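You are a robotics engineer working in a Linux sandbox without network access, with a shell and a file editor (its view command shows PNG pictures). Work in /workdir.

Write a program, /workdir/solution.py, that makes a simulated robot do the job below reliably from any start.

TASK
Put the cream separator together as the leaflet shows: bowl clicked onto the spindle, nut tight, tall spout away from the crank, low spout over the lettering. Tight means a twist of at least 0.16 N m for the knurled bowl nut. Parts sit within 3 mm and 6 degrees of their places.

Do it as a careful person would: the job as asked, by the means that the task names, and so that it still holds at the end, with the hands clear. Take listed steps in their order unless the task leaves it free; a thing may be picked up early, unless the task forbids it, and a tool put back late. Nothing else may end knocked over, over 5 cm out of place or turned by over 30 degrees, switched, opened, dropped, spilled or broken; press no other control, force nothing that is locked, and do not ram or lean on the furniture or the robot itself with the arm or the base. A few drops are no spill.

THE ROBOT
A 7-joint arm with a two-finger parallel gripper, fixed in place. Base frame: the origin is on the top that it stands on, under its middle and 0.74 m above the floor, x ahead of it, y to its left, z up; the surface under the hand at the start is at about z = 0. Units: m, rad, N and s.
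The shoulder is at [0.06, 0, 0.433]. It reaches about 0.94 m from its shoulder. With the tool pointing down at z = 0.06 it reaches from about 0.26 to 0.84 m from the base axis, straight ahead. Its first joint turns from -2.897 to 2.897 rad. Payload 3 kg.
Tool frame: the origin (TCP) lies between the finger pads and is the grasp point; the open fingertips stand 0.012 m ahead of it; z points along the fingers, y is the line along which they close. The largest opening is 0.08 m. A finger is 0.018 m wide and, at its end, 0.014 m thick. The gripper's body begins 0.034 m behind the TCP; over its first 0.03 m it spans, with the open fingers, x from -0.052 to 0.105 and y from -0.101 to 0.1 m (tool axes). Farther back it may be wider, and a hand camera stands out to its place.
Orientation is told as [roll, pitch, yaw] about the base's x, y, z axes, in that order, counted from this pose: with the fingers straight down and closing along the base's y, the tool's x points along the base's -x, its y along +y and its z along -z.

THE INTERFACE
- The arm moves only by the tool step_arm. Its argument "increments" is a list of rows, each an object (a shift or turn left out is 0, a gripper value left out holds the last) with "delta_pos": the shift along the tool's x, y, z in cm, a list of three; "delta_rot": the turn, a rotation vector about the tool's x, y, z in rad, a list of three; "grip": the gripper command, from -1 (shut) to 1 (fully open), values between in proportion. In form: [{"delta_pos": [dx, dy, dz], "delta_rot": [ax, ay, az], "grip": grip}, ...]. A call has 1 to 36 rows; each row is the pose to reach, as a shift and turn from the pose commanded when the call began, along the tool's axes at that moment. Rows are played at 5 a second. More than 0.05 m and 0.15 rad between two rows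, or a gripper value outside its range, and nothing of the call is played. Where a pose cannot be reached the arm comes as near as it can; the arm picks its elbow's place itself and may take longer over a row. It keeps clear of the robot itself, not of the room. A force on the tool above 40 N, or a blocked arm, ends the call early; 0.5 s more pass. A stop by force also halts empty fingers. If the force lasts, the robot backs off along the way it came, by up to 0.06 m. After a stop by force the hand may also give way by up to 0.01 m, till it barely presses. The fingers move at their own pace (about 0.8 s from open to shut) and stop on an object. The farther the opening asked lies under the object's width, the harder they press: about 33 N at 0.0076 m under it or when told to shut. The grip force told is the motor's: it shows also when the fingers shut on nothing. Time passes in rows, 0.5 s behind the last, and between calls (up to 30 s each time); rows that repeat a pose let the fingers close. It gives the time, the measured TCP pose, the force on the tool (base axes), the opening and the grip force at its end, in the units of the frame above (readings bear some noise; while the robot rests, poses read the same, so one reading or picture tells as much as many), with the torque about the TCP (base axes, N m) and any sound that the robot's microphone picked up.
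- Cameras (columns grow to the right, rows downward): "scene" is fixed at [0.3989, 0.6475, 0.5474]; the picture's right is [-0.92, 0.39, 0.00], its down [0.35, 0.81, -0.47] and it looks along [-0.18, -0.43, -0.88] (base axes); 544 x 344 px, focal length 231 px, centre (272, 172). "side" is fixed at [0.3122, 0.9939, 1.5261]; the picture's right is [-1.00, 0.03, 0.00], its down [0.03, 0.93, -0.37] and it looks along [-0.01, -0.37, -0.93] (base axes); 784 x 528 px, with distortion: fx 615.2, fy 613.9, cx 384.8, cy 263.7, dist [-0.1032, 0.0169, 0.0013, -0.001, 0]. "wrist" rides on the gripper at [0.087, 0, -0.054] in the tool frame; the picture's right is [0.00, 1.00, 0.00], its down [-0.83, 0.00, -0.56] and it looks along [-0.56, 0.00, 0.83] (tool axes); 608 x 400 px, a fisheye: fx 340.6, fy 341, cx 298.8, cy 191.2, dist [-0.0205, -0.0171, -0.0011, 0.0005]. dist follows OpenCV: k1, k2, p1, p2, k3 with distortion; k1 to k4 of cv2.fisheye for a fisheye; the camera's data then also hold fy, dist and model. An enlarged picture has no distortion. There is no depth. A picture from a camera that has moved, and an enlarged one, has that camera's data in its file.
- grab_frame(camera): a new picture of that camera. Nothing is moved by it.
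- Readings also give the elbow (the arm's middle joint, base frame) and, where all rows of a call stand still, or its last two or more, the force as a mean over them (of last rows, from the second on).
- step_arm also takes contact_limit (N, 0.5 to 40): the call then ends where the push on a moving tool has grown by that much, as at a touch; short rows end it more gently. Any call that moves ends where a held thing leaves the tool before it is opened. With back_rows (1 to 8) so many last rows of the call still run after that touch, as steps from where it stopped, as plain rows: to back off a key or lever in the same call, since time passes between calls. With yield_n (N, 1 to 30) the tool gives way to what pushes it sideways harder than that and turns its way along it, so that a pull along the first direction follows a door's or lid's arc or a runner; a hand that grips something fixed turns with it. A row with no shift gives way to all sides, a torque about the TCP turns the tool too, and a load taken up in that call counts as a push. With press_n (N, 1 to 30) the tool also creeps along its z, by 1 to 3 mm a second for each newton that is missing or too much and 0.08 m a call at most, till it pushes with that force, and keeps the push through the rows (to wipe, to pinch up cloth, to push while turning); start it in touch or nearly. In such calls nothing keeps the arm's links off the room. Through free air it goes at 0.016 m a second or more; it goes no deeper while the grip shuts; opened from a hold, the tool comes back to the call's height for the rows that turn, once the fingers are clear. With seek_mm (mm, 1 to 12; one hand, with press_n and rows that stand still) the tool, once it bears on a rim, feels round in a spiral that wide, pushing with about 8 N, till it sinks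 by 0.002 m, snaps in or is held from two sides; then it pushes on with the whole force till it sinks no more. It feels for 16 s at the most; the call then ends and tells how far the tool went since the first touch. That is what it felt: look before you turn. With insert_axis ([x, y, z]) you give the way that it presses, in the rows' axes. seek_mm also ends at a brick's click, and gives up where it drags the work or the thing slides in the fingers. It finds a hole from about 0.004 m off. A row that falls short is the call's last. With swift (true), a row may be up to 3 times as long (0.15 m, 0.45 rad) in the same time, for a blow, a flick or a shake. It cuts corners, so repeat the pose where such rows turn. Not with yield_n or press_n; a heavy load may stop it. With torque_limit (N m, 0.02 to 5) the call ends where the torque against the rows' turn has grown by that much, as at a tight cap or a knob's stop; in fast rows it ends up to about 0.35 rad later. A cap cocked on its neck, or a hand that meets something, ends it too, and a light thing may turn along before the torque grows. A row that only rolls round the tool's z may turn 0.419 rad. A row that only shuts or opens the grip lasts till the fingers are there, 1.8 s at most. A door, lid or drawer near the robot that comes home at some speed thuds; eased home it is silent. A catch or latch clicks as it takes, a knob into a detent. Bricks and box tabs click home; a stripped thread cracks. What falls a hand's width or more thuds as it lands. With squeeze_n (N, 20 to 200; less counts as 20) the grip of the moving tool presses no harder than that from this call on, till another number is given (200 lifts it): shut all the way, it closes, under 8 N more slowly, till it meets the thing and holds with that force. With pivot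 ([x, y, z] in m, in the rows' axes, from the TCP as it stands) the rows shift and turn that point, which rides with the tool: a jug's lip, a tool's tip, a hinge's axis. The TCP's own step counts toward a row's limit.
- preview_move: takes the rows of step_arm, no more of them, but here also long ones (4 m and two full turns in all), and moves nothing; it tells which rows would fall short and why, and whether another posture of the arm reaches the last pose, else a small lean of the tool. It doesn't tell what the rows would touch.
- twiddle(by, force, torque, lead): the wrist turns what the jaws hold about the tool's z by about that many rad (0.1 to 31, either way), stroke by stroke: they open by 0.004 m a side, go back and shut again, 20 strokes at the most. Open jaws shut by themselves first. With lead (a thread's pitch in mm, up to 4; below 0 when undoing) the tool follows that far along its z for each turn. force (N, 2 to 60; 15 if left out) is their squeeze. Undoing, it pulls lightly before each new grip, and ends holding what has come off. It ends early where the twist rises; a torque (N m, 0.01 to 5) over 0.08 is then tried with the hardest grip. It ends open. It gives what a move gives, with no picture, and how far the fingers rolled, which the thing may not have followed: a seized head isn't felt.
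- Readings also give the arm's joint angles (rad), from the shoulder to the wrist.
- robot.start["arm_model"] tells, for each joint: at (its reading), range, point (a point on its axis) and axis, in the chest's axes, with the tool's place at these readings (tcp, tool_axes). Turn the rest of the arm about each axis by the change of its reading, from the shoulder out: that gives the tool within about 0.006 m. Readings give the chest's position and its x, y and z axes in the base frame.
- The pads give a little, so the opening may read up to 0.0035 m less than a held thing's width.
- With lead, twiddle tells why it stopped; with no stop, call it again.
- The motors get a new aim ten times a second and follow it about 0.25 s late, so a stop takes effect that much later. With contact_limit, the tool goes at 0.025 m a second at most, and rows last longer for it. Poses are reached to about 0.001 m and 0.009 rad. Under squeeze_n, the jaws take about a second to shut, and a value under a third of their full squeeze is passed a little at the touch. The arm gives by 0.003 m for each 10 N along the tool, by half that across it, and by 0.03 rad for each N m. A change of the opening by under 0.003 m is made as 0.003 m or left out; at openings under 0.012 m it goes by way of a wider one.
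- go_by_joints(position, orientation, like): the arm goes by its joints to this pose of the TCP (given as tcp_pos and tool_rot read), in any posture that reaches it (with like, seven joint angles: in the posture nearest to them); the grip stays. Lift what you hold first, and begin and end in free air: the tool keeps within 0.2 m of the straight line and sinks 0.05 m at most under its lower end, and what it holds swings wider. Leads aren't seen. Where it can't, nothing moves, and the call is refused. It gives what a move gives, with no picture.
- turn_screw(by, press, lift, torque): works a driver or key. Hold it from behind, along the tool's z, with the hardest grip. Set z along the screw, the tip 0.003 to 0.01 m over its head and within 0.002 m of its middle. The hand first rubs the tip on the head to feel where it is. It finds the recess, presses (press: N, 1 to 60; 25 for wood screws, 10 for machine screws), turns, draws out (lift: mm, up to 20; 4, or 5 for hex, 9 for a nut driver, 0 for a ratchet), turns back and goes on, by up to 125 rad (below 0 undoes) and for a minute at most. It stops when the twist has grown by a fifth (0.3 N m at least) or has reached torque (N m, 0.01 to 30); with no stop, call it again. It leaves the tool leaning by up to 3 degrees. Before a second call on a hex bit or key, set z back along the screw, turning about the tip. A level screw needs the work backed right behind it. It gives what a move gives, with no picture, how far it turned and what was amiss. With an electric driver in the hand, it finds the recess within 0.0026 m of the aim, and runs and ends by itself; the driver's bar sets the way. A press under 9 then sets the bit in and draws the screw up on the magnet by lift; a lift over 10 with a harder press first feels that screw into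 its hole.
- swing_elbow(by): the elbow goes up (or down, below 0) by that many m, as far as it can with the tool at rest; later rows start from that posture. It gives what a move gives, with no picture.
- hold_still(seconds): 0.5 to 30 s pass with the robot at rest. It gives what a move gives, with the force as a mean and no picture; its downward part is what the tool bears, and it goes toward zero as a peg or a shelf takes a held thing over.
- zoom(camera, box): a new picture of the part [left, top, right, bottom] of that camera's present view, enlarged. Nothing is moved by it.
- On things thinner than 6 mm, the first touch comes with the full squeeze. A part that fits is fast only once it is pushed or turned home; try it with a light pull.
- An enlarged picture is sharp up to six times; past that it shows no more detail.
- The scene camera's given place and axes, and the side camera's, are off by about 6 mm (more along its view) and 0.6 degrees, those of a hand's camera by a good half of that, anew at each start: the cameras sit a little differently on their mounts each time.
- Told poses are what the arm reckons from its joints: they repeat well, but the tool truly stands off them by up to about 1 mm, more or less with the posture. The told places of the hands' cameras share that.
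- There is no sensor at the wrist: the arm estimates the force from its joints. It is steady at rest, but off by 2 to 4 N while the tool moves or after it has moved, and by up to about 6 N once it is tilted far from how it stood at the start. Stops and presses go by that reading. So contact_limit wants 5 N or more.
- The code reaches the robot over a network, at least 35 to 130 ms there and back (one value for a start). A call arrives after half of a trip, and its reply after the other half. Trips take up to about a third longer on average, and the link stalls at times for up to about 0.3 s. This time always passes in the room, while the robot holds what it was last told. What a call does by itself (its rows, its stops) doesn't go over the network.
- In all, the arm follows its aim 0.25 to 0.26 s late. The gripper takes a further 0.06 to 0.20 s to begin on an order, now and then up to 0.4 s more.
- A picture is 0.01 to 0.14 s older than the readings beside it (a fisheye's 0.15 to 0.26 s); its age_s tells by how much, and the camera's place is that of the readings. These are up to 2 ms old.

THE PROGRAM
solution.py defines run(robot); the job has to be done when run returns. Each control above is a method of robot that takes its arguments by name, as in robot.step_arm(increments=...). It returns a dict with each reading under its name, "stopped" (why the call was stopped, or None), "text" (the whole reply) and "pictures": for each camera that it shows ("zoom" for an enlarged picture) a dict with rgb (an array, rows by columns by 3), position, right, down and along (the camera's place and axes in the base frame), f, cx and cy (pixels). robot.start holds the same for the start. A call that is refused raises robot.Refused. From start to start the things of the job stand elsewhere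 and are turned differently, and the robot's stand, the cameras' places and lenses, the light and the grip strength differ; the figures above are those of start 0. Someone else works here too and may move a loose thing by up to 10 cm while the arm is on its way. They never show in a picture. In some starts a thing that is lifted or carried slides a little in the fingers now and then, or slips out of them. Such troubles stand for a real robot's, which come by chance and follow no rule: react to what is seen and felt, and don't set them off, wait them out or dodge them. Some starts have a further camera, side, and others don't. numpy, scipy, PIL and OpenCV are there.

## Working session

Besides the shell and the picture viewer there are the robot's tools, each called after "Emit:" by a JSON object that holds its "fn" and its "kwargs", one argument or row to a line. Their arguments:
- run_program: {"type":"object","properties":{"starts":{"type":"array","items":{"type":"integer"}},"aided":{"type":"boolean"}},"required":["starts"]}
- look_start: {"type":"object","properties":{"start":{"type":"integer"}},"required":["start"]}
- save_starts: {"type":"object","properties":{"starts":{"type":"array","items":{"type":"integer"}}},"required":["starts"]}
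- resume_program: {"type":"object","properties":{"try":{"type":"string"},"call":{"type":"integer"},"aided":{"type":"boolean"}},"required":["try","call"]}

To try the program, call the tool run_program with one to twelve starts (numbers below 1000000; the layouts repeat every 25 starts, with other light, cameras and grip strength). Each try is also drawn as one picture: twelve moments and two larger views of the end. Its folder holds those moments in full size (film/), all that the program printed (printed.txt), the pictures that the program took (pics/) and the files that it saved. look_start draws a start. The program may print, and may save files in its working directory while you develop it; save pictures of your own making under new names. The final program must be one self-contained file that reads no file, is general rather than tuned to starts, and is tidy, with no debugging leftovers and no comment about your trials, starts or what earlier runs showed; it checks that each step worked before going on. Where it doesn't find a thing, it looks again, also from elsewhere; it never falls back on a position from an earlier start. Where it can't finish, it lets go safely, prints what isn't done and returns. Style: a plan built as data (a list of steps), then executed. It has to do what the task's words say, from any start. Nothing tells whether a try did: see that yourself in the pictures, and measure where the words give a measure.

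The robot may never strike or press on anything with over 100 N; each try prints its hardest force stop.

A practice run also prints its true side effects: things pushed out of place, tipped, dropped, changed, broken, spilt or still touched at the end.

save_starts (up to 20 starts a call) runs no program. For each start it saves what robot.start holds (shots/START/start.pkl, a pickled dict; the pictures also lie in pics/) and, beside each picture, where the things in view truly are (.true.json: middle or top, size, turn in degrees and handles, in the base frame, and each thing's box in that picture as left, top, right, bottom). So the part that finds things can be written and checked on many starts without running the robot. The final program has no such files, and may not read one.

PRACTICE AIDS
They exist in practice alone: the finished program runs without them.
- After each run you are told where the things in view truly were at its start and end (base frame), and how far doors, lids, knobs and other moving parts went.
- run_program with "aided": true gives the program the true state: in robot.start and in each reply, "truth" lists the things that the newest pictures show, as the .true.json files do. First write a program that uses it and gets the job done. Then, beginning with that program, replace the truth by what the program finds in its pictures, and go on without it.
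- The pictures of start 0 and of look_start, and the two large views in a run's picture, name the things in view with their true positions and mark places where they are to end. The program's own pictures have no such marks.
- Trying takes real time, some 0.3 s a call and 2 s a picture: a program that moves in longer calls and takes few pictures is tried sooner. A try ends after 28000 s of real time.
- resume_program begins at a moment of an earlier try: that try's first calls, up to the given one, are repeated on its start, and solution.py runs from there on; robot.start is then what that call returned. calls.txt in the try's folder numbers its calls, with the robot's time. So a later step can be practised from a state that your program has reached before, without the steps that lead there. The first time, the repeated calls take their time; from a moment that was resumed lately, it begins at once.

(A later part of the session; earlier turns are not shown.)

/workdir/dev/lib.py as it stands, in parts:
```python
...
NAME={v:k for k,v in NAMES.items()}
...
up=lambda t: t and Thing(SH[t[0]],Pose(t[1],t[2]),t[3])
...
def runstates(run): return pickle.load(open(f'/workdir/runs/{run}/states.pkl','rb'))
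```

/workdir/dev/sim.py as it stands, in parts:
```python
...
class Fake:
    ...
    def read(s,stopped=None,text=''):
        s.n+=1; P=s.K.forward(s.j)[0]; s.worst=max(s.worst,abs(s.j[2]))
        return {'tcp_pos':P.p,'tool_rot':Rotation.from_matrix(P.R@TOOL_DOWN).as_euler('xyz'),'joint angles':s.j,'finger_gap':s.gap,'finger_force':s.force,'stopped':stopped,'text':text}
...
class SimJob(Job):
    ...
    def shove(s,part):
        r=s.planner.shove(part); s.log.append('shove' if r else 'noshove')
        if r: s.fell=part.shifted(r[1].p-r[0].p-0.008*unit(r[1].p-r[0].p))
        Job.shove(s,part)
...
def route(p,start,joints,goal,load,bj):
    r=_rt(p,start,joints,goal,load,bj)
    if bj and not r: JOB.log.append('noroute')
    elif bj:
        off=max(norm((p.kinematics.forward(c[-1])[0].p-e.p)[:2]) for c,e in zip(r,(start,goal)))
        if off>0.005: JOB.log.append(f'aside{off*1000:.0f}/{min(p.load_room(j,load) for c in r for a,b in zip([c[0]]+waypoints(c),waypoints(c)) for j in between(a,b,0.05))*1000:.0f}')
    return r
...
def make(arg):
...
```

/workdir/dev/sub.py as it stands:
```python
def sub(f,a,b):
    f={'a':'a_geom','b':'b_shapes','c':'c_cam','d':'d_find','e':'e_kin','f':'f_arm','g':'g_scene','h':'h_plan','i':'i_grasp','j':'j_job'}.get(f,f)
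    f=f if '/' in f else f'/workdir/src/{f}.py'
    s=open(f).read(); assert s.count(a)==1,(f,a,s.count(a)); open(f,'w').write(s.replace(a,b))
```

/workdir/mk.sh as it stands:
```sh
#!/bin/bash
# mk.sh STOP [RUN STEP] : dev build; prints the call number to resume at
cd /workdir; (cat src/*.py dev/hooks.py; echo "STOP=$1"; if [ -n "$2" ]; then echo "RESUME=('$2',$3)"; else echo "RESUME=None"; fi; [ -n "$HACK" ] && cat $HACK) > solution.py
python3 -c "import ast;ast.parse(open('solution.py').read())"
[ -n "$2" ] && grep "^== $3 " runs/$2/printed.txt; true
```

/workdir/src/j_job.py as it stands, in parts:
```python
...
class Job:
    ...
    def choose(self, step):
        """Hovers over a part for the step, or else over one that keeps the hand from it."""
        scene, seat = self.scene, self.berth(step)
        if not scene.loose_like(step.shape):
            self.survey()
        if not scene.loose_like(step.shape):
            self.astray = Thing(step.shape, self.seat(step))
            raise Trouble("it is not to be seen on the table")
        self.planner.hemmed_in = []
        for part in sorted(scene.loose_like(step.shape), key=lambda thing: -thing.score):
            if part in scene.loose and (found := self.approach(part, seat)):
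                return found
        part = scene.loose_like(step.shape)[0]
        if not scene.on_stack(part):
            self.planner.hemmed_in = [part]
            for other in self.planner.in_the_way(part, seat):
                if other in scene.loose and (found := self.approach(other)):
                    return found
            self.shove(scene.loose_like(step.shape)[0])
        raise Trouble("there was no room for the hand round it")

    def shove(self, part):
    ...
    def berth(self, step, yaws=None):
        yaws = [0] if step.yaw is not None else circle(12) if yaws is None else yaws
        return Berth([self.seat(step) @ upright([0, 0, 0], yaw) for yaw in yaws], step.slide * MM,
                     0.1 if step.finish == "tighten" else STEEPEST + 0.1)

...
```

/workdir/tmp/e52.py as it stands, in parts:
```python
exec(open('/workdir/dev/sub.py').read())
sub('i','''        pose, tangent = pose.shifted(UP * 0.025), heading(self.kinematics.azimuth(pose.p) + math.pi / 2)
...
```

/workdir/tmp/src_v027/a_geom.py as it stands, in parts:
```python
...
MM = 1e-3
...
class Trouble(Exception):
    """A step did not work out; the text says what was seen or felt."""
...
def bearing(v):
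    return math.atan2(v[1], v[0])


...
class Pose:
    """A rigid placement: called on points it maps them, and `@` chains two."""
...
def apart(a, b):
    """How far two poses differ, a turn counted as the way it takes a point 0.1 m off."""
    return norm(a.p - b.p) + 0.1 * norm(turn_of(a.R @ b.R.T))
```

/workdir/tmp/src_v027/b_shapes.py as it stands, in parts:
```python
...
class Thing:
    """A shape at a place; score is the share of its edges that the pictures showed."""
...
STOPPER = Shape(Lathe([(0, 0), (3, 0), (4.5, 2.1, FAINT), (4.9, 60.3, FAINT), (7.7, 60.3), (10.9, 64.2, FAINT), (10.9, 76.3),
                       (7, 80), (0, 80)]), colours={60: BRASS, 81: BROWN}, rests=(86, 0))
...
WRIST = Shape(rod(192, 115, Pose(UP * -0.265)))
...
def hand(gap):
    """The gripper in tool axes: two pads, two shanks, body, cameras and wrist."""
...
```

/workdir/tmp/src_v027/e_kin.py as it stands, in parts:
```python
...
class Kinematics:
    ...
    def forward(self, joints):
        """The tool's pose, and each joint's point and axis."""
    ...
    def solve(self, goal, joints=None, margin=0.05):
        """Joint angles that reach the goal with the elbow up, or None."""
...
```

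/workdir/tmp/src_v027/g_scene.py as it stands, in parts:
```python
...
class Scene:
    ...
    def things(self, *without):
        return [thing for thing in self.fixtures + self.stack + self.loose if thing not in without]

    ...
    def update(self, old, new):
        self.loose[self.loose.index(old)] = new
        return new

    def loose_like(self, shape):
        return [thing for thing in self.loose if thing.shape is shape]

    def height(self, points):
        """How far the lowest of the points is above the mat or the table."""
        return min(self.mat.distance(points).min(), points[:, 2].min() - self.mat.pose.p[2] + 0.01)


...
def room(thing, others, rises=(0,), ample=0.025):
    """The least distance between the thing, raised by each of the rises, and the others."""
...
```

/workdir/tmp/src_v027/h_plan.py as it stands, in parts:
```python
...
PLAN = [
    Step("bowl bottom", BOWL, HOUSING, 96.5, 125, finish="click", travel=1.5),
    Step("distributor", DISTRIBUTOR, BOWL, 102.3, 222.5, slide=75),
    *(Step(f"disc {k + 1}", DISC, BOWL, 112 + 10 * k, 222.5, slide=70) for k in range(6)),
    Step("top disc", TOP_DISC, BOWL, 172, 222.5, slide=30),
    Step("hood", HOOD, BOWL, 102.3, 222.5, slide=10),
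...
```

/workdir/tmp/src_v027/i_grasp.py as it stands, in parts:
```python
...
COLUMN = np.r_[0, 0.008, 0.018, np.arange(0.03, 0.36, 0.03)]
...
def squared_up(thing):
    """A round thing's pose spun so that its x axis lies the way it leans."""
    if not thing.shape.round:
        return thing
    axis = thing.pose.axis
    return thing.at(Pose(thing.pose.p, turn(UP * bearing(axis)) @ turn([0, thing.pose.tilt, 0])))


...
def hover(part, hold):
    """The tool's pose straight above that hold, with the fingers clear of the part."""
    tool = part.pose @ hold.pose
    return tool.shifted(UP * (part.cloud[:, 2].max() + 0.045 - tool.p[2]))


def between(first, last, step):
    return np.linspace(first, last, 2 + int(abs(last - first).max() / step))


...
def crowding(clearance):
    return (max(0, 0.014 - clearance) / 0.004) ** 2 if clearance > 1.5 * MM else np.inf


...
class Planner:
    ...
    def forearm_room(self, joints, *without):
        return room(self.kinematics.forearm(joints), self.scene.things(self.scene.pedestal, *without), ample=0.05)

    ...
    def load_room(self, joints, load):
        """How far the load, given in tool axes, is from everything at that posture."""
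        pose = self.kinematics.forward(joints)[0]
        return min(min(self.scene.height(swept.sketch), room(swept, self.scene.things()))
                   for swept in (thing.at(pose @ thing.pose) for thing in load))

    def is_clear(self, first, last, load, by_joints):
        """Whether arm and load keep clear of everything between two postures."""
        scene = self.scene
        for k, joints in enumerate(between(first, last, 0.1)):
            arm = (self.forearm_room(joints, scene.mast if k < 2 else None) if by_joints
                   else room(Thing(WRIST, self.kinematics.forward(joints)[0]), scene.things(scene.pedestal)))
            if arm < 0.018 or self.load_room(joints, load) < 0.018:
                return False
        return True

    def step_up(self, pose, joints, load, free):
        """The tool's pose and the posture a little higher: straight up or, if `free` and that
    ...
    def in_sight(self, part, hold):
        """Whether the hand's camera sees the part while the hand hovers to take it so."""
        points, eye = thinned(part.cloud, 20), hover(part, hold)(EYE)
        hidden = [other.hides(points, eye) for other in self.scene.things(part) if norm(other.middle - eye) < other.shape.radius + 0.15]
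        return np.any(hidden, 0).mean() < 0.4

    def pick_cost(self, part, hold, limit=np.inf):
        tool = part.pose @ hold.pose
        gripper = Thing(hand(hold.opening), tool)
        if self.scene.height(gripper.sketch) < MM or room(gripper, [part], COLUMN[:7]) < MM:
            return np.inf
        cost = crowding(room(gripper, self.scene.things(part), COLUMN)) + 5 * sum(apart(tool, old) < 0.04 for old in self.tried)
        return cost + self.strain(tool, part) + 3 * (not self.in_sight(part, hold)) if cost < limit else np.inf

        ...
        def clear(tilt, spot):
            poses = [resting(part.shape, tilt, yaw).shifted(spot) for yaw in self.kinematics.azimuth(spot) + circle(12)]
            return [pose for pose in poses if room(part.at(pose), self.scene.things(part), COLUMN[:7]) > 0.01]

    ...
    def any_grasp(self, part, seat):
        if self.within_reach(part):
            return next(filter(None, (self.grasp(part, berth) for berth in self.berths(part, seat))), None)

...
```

```bash
cd /workdir && cat dev/lib.py; cat > tmp/s60.py <<'E'
__name__='x'
exec(open('/workdir/dev/sim.py').read())
import re
def at_step(run,K):
    job,rob=make(run); st=runstates(run)[K]; sc=job.scene
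    sc.stack=[up(t) for t in st['stack']]; sc.loose=[up(t) for t in st['loose']]
    V=[v for v in pickle.load(open(f'/workdir/runs/{run}/views.pkl','rb')) if v['call']<=st['calls']][-1]
    rob.j=job.kinematics.solve(Pose(*V['tool'])); job.arm.reading=rob.read(); job.arm.aim=job.arm.pose
    return job,rob
job,rob=at_step('027_start12',16); sc=job.scene; P=job.planner; K=job.kinematics
print(sc.mat.pose.p, sc.mat.pose.yaw, rob.j, job.arm.pose.p)
for t in sc.loose: print('  ',NAME[t.shape],t.middle,round(math.degrees(t.pose.tilt)),round(math.degrees(bearing(t.pose.axis))))
part=sc.loose_like(STOPPER)[0]; part=sc.update(part,squared_up(part))
hold=P.any_grasp(part,job.berth(PLAN[16])); H=hover(part,hold); print(H.p,H.axis,K.solve(H),P.in_sight(part,hold))
load=job.load
for name,(pose,j) in (('start',(job.arm.aim,job.arm.joints)),('goal',(H,K.solve(H)))):
  print(name)
  for k in range(30):
    print(pose.p,j,'load %.3f fore %.3f'%(P.load_room(j,load),P.forearm_room(j)))
    r=P.step_up(pose,j,load,True)
    if not r: break
    pose,j=r
for bj in (False,True):
    r=P.route(job.arm.aim,job.arm.joints,H,load,bj); print(bj, r and [len(c) for c in r])
E
export OMP_NUM_THREADS=1; python3 tmp/s60.py; sed -n '/^MAST/,+6p;/^PEDESTAL/,+4p;/^FOREARM/,+6p' src/b_shapes.py
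```

```text
import glob,pickle,sys,time
sys.path.insert(0,'/workdir')
for f in sorted(glob.glob('/workdir/src/*.py')): exec(compile(open(f).read(),f,'exec'))
from mont import mont
np.set_printoptions(precision=3,suppress=True,linewidth=170)
def mkview(pic,corr=Pose(),gap=0.08):
    MOUNT=Pose([0.0866,0,-0.0536],np.array([[0,1,0],[-0.8276,0,-0.5613],[-0.5613,0,0.8276]]).T)
    v=View(pic,corr,Thing(hand(gap),told_camera(pic)@MOUNT.inverse)); v.rgb=pic['rgb']; 
    v.gripper=Thing(Shape(*hand(gap).solids[:7]),v.gripper.pose)
    return v
def overlay(v,things,others=(),r=1.2,gamma=0.8):
    im=(255*(v.rgb[...,::-1]/255.)**gamma).astype(np.uint8).copy()
    for t in things:
        P,T=v.outline(t,[o for o in others if o is not t])
        if not len(P): continue
        a=v.agreement(P,v.normals(P,T),0.35*MM)
        for u,s in zip(v.pixels(P),a): cv2.circle(im,(int(u[0]*8),int(u[1]*8)),int(r*8),(0,255,0) if s>0.5 else (255,0,255),-1,cv2.LINE_AA,3)
    return im
def tune(make,x,pose,vs,steps=(3,1.5,0.7,0.3),names=None,others=()):
    x=np.array(x,float)
    for st in steps:
        f=lambda x: rate(Thing(make(x),pose),vs,others,tolerance=max(st*0.5,0.25)*MM)
        best=f(x)
        for it in range(4):
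            imp=False
            for i in range(len(x)):
                for d in (-st,st):
                    y=x.copy(); y[i]+=d; s=f(y)
                    if s>best+1e-4: best,x,imp=s,y,True
            if not imp: break
    print(np.round(x,1),round(best,3)); return x
NAMES={'copper distributor':DISTRIBUTOR,'skimming disc':DISC,'brass top disc':TOP_DISC,'bowl hood':HOOD,'tall milk spout':TALL_SPOUT,'low cream spout':LOW_SPOUT,'float chamber':CHAMBER,'copper float':FLOAT,'milk tank':TANK,'tank stopper':STOPPER,'bowl bottom':BOWL,'nut':NUT,'holder':HOLDER,'leaflet':LEAFLET,'housing':HOUSING}
NAME={v:k for k,v in NAMES.items()}
def centre(t): return t.pose(t.shape.middle+[0.029 if t.shape in (TALL_SPOUT,LOW_SPOUT) else 0,0,0])
def vs_truth(t,truth):
    c=[x for x in truth if x['name']==NAME[t.shape]]
    if not c: return None
    x=min(c,key=lambda x:norm(np.array(x['centre'])-centre(t)))
    return (centre(t)-x['centre'])*1000,math.degrees(t.pose.tilt)-x['tilt']
def unpack(d,corr):
    v=View(d['pic'],corr,Thing(Shape(*hand(0.08).solids[:6]),Pose(*d['tool']))); v.rgb=d['pic']['rgb']; return v
def load(f):
    D=pickle.load(open(f,'rb')); corr=Pose(*D['corr']); D['views']=[unpack(d,corr) for d in D['O']]; D['cal']=[unpack(d,corr) for d in D['V']]; D['housing']=Thing(HOUSING,Pose(*D['H'])); return D
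SH={k:v for k,v in list(globals().items()) if isinstance(v,Shape)}
up=lambda t: t and Thing(SH[t[0]],Pose(t[1],t[2]),t[3])
def rview(r,corr=None):
    pic=dict(r['pic'],rgb=cv2.imdecode(r['pic']['png'],1) if 'png' in r['pic'] else cv2.imread(r['file'])[...,::-1].copy()); v=View(pic,corr or Pose(*r['corr']),Thing(Shape(*hand(r['gap']).solids[:7]),Pose(*r['tool']))); v.rgb=pic['rgb']; v.rec=r; return v
def runviews(run):
    V=pickle.load(open(f'/workdir/runs/{run}/views.pkl','rb')); F=sorted((f for f in glob.glob(f'/workdir/runs/{run}/pics/*.png') if not f.split('/')[-1].startswith('000_')),key=lambda f:int(f.split('/')[-1].split('_')[0]))
    if len(F)==len(V)+1: F=F[1:]
    if len(F)!=len(V): print('pics',len(F),'views',len(V))
    return [dict(r,file=f) for r,f in zip(V,F+[None]*len(V))]
def runstates(run): return pickle.load(open(f'/workdir/runs/{run}/states.pkl','rb'))
[0.215 0.329 0.009] 2.355613110418024 [ 0.889 -0.394  0.053  2.578  0.153  1.023 -0.719] [0.276 0.327 0.391]
   holder [0.002 0.413 0.019] 0 -153
   tank stopper [-0.     0.381  0.019] 86 160
[-0.039  0.387  0.077] [ 0.518  0.129 -0.846] [ 1.934  0.538 -0.008  2.44  -1.21   0.598 -0.546] True
start
[0.276 0.327 0.391] [ 0.889 -0.394  0.053  2.578  0.153  1.023 -0.719] load 0.025 fore 0.050
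[0.276 0.327 0.416] [ 0.885 -0.425  0.052  2.538  0.148  1.095 -0.712] load 0.025 fore 0.050
[0.276 0.327 0.441] [ 0.882 -0.451  0.052  2.492  0.144  1.165 -0.705] load 0.025 fore 0.050
[0.276 0.327 0.466] [ 0.878 -0.47   0.052  2.443  0.141  1.233 -0.699] load 0.025 fore 0.050
[0.276 0.327 0.491] [ 0.875 -0.483  0.051  2.389  0.138  1.3   -0.693] load 0.025 fore 0.050
[0.276 0.327 0.516] [ 0.872 -0.49   0.051  2.331  0.136  1.365 -0.687] load 0.025 fore 0.050
[0.276 0.327 0.541] [ 0.869 -0.492  0.051  2.27   0.134  1.429 -0.682] load 0.025 fore 0.050
[0.276 0.327 0.566] [ 0.866 -0.49   0.05   2.204  0.133  1.491 -0.676] load 0.025 fore 0.050
[0.276 0.327 0.591] [ 0.864 -0.482  0.05   2.134  0.132  1.554 -0.671] load 0.025 fore 0.050
[0.276 0.327 0.616] [ 0.861 -0.47   0.05   2.06   0.131  1.615 -0.665] load 0.025 fore 0.050
[0.276 0.327 0.641] [ 0.859 -0.453  0.049  1.981  0.131  1.677 -0.659] load 0.025 fore 0.050
[0.276 0.327 0.666] [ 0.857 -0.432  0.049  1.896  0.131  1.74  -0.653] load 0.025 fore 0.050
goal
[-0.039  0.387  0.077] [ 1.934  0.538 -0.008  2.44  -1.21   0.598 -0.546] load 0.025 fore 0.016
[-0.036  0.376  0.102] [ 1.939  0.442 -0.006  2.513 -1.175  0.608 -0.581] load 0.025 fore 0.011
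[-0.025  0.372  0.127] [ 1.917  0.349 -0.006  2.572 -1.149  0.619 -0.64 ] load 0.025 fore 0.014
[-0.013  0.369  0.152] [ 1.896  0.252 -0.006  2.627 -1.115  0.632 -0.707] load 0.025 fore 0.016
[-0.002  0.365  0.177] [ 1.876  0.152 -0.006  2.679 -1.075  0.649 -0.781] load 0.025 fore 0.017
[0.009 0.361 0.202] [ 1.858  0.05  -0.007  2.727 -1.028  0.671 -0.863] load 0.025 fore 0.017
[0.021 0.356 0.227] [ 1.841 -0.056 -0.007  2.771 -0.977  0.7   -0.951] load 0.025 fore 0.017
[0.032 0.352 0.252] [ 1.826 -0.163 -0.009  2.808 -0.922  0.735 -1.043] load 0.025 fore 0.017
[0.042 0.346 0.277] [ 1.813 -0.271 -0.01   2.839 -0.868  0.778 -1.136] load 0.025 fore 0.017
[0.042 0.358 0.302] [ 1.822 -0.311 -0.011  2.801 -0.809  0.835 -1.211] load 0.025 fore 0.010
[0.053 0.353 0.327] [ 1.81  -0.408 -0.013  2.817 -0.767  0.887 -1.294] load 0.025 fore 0.011
[0.063 0.347 0.352] [ 1.798 -0.501 -0.015  2.825 -0.729  0.944 -1.374] load 0.025 fore 0.012
[0.063 0.359 0.377] [ 1.802 -0.512 -0.016  2.767 -0.697  0.998 -1.426] load 0.025 fore 0.010
[0.073 0.353 0.402] [ 1.79  -0.588 -0.018  2.762 -0.671  1.055 -1.495] load 0.025 fore 0.013
[0.074 0.365 0.427] [ 1.791 -0.582 -0.018  2.694 -0.651  1.104 -1.537] load 0.025 fore 0.012
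[0.074 0.377 0.452] [ 1.792 -0.57  -0.018  2.623 -0.634  1.151 -1.575] load 0.025 fore 0.012
[0.075 0.389 0.477] [ 1.792 -0.552 -0.019  2.549 -0.62   1.197 -1.612] load 0.025 fore 0.011
[0.075 0.401 0.502] [ 1.791 -0.53  -0.019  2.472 -0.608  1.242 -1.647] load 0.025 fore 0.011
[0.076 0.413 0.527] [ 1.79  -0.504 -0.019  2.391 -0.598  1.286 -1.68 ] load 0.025 fore 0.012
[0.076 0.413 0.552] [ 1.797 -0.511 -0.018  2.336 -0.588  1.341 -1.71 ] load 0.025 fore 0.010
[0.086 0.407 0.577] [ 1.783 -0.54  -0.019  2.301 -0.583  1.387 -1.758] load 0.025 fore 0.013
[0.086 0.407 0.602] [ 1.789 -0.537 -0.018  2.238 -0.577  1.441 -1.785] load 0.025 fore 0.012
[0.086 0.407 0.627] [ 1.795 -0.529 -0.017  2.171 -0.573  1.494 -1.812] load 0.025 fore 0.010
[0.087 0.419 0.652] [ 1.792 -0.482 -0.017  2.073 -0.571  1.535 -1.843] load 0.025 fore 0.010
[0.087 0.431 0.677] [ 1.789 -0.432 -0.017  1.97  -0.569  1.578 -1.874] load 0.025 fore 0.011
False None
True None
PEDESTAL = Shape(Block((-200, 150), (-140, 220), (55, 105)), rod(100, 300, Pose([0.05, 0, 0.1])))
MAST = Shape(rod(32, 900, Pose([-0.16, 0.18, 0.1])))
MAST = Shape(rod(32, 900, Pose([-0.16, 0.18, 0.1])))
FOREARM = Shape(rod(52, 194, Pose([0, -0.062, 0], turn([-math.pi / 2, 0, 0]))), Block((-52, 52), (55, 132), (0, 190)),
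FOREARM = Shape(rod(52, 194, Pose([0, -0.062, 0], turn([-math.pi / 2, 0, 0]))), Block((-52, 52), (55, 132), (0, 190)),
FOREARM = Shape(rod(52, 194, Pose([0, -0.062, 0], turn([-math.pi / 2, 0, 0]))), Block((-52, 52), (55, 132), (0, 190)),
                rod(62, 280, Pose(UP * 0.12)))
                rod(62, 280, Pose(UP * 0.12)))
                rod(62, 280, Pose(UP * 0.12)))
WRIST = Shape(rod(192, 115, Pose(UP * -0.265)))
WRIST = Shape(rod(192, 115, Pose(UP * -0.265)))
WRIST = Shape(rod(192, 115, Pose(UP * -0.265)))
PADS = Shape(*(Block((8.75, 8.75), (s * 40, s * 49.7), (-5.4, 9.8)) for s in (-1, 1)),
PADS = Shape(*(Block((8.75, 8.75), (s * 40, s * 49.7), (-5.4, 9.8)) for s in (-1, 1)),
             *(Block((-8.75, 8.75), (s * 40, s * 48.5), (-5.4, -5.4)) for s in (-1, 1)))
             *(Block((-8.75, 8.75), (s * 40, s * 48.5), (-5.4, -5.4)) for s in (-1, 1)))
EYE = np.array([0.087, 0, -0.054])       # the hand's camera in tool axes
EYE = np.array([0.087, 0, -0.054])       # the hand's camera in tool axes
```

```bash
cd /workdir; sed -n 225,285p src/b_shapes.py
```

```text
STEEL, BRASS, COPPER, RED = (0.0, -0.04), (0.22, -0.8), (0.55, -0.5), (0.8, 0.0)
CREAM, YELLOW, BROWN, WOOD = (0.05, -0.12), (0.14, -0.57), (0.16, -0.1), (0.3, -0.4)

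BOWL = Shape(Lathe([(0, 24), (5.3, 24, FAINT), (5.3, 1, FAINT), (6.4, 0), (38, 0), (38, 14), (34.4, 14), (34.4, 6, FAINT),
                    (7.9, 6), (7.9, 109.6, FAINT), (5.8, 113.4), (5.8, 123, FAINT), (5, 126), (0, 126)]),
             colours={127: STEEL}, rests=(0, 106))
DISTRIBUTOR = cone(27, 13.7, 24, COPPER)
DISC = cone(29, 16.3, 24, STEEL)
TOP_DISC = cone(29, 16.3, 25, BRASS)
HOOD = Shape(Lathe([(31, 0), (34, 0), (34, 78.5), (16, 97.6), (16, 107.8), (8.2, 107.8), (8.2, 95, FAINT), (31, 77, FAINT)]),
             colours={108: STEEL}, rests=(0, 90))
NUT = Shape(Lathe([(6, 0), (15.8, 0), (15.8, 15), (6, 15)]), colours={16: BRASS}, rests=(0, 90))
TALL_SPOUT = Shape(Lathe([(41, 0), (45, 0), (45, 7, FAINT), (49.9, 7), (49.9, 87), (45.9, 87), (45.9, 70, FAINT), (32.9, 70),
                          (32.9, 67), (41, 67, FAINT)]), tube(77.7, 0.204), colours={88: STEEL})
LOW_SPOUT = Shape(Lathe([(20.9, 0, FAINT), (45, 0), (45, 7, FAINT), (49.9, 7), (49.9, 41), (45.9, 41), (45.9, 10, FAINT), (20.9, 10)]),
                  tube(17.8, 0.131), colours={42: YELLOW})
CHAMBER = Shape(Lathe([(4, 0, FAINT), (45, 0), (45, 7, FAINT), (49.9, 7), (49.9, 10), (29, 10, FAINT), (29, 39.2), (25.5, 39.2),
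                       (25.5, 10, FAINT), (4, 10)]), colours={40: STEEL})
FLOAT = Shape(Lathe([(0, 0), (16, 0, FAINT), (22, 3), (22, 8), (6, 11), (6, 25), (0, 25)]), colours={26: COPPER}, rests=(0, 133))
TANK = Shape(Lathe([(4.9, 0, FAINT), (24.5, 0, FAINT), (24.5, 9, FAINT), (33, 9, FAINT), (60, 27.8), (64.5, 64.2), (65, 68),
                    (62, 68), (57.3, 30, FAINT), (33, 12, FAINT), (11, 12, FAINT), (11, 26), (4.9, 26)]), colours={69: CREAM})
STOPPER = Shape(Lathe([(0, 0), (3, 0), (4.5, 2.1, FAINT), (4.9, 60.3, FAINT), (7.7, 60.3), (10.9, 64.2, FAINT), (10.9, 76.3),
                       (7, 80), (0, 80)]), colours={60: BRASS, 81: BROWN}, rests=(86, 0))
HOUSING = Shape(Lathe([(0, 12), (47, 12, FAINT), (35, 26, FAINT), (35, 72, FAINT), (51, 86.5), (51, 125), (46, 125), (46, 92, FAINT),
                       (13, 92, FAINT), (13, 96.3), (5, 96.3, FAINT), (5, 118.5, FAINT), (3.3, 120), (0, 120)]),
                Block((-70, 70), (-65, 65), (0, 11)),
                Lathe([(0, 0), (27, 0, FAINT), (27, 34), (18, 42, FAINT), (0, 42)], along_x(30, 62)),
                Block((73, 80), (-7, 7), (20, 68)),
                rod(9, 48, along_x(80, 25)), colours={126: RED})
MAT = Shape(Block((-440, 440), (-200, 130), (-10, 0)))
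LEANING = Pose(UP * 0.009, turn([math.radians(59.4), 0, 0]))
LEAFLET = Shape(Block((-210, 210), (0, 297), (-5, 0), LEANING),
                *(Block((x, x), (7, 266), (0.5, 0.5), LEANING) for x in (-202.5, -122, -40.5, 40.5, 122, 202.5)),
                *(Block((-202, 202), (y, y), (0.5, 0.5), LEANING) for y in (6.7, 93, 180, 266)))
HOLDER = Shape(Drilled((-20, 20), (-20, 20), (0, 20)), Lathe([(5.2, 1, FAINT), (6, 1, FAINT), (6, 20, FAINT), (5.2, 20)]),
               colours={21: WOOD})

# The robot: its stand and mast; the forearm, from the wrist along z; the room that the wrist may take up
# in any posture, in tool axes; and the faces of the open pads that the hand's camera sees.
PEDESTAL = Shape(Block((-200, 150), (-140, 220), (55, 105)), rod(100, 300, Pose([0.05, 0, 0.1])))
MAST = Shape(rod(32, 900, Pose([-0.16, 0.18, 0.1])))
FOREARM = Shape(rod(52, 194, Pose([0, -0.062, 0], turn([-math.pi / 2, 0, 0]))), Block((-52, 52), (55, 132), (0, 190)),
                rod(62, 280, Pose(UP * 0.12)))
WRIST = Shape(rod(192, 115, Pose(UP * -0.265)))
PADS = Shape(*(Block((8.75, 8.75), (s * 40, s * 49.7), (-5.4, 9.8)) for s in (-1, 1)),
             *(Block((-8.75, 8.75), (s * 40, s * 48.5), (-5.4, -5.4)) for s in (-1, 1)))
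EYE = np.array([0.087, 0, -0.054])       # the hand's camera in tool axes


@lru_cache(maxsize=64)
def hand(gap):
    """The gripper in tool axes: two pads, two shanks, body, cameras and wrist."""
    g = gap / MM / 2
    return Shape(*(Block((-9, 9), (s * g, s * (g + 14.5)), (-6, 12)) for s in (-1, 1)),
                 *(Block((-10.5, 10.5), (s * (g + 8), s * (g + 21)), (-15, -6)) for s in (-1, 1)),
                 *(Block((-10.5, 10.5), (s * (g + 11), s * (g + 26)), (-34, -15)) for s in (-1, 1)),
                 Block((-22, 22), (-101, 101), (-60, -34)), Block((-29, 29), (-101, 101), (-110, -60)),
                 Block((-52, -29), (-17, 17), (-82, -44)),
                 Block((-14, 14), (-14, 14), (-14, 14), Pose([0.094, 0, -0.065], turn([0, -0.6, 0]))),
                 Block((29, 85), (-6, 6), (-96, -68)), Block((-44, 44), (-88, 103), (-148, -110)),
                 Block((-45, 45), (-45, 45), (-295, -148)))
```

View /workdir/start0/pics/000_side.png

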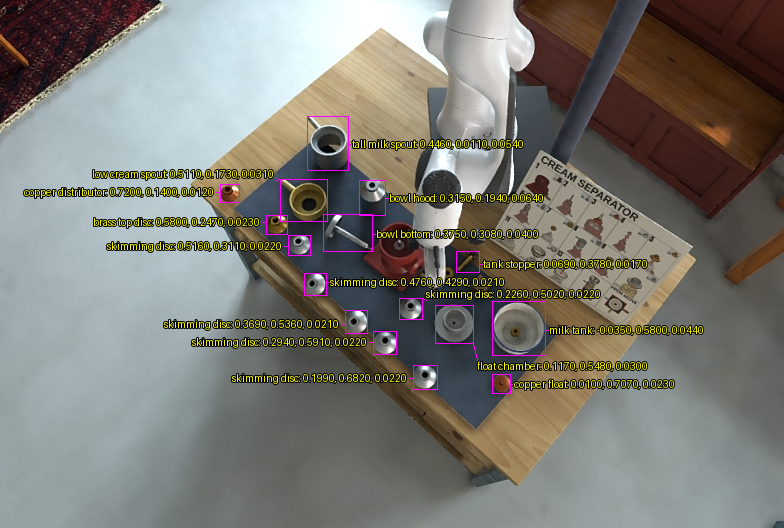

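```bash
cd /workdir && cat > tmp/e60.py <<'E'
exec(open('/workdir/dev/sub.py').read())
sub('i','''        for k, joints in enumerate(between(first, last, 0.1)):
            arm = (self.forearm_room(joints, scene.mast if k < 2 else None) if by_joints
                   else room(Thing(WRIST, self.kinematics.forward(joints)[0]), scene.things(scene.pedestal)))
''','''        for k, joints in enumerate(between(first, last, 0.1)):
            if by_joints:
                arm = min(self.forearm_room(joints, scene.mast), self.forearm_room(joints) + (0.01 if k > 1 else 0.1))
            else:
                arm = room(Thing(WRIST, self.kinematics.forward(joints)[0]), scene.things(scene.pedestal))
''')
sub('i','''        gripper = Thing(hand(hold.opening), tool)
        if self.scene.height(gripper.sketch) < MM or room(gripper, [part], COLUMN[:7]) < MM:
            return np.inf
        cost = crowding(room(gripper, self.scene.things(part), COLUMN)) + 5 * sum(apart(tool, old) < 0.04 for old in self.tried)
''','''        gripper, tries = Thing(hand(hold.opening), tool), sum(apart(tool, old) < 0.04 for old in self.tried)
        if tries > 3 or self.scene.height(gripper.sketch) < MM or room(gripper, [part], COLUMN[:7]) < MM:
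            return np.inf
        cost = crowding(room(gripper, self.scene.things(part), COLUMN)) + 5 * tries
''')
sub('j','''            self.shove(scene.loose_like(step.shape)[0])
        raise Trouble(''','''            self.shove(scene.loose_like(step.shape)[0])
        self.planner.tried.clear()
        raise Trouble(''')
E
python3 tmp/e60.py; export OMP_NUM_THREADS=1; (python3 dev/sim.py 027_start12 > tmp/o1.txt 2>&1 &) ; python3 tmp/s60.py | tail -2; sleep 150; cat tmp/o1.txt; ls runs | tail -40 | tr '\n' ' '
```

```text
False None
True [1, 13]
## 027_start12
   bowl bottom noroute calls 12 j3 0.0
   stopper t87g3/30 t86g0/26 calls 40 j3 0.1
   87s
017_start0 018_start4 019_start2 020_start10 020_start11 020_start12 020_start13 020_start2 021_start0 021_start1 021_start2 021_start3 021_start6 021_start7 021_start8 021_start9 022_start0 022_start1 022_start14 022_start16 022_start17 022_start3 022_start8 022_start9 023_start6 023_start7 024_start14 024_start17 024_start3 024_start6 024_start8 024_start9 025_start17 026_start17 027_start10 027_start11 027_start12 027_start2 027_start4 027_start5 
```

```bash
cd /workdir && ./mk.sh 99 && df -h /workdir | tail -1
```

```text
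/dev/vda        252G  2.6G   79G   4% /
```

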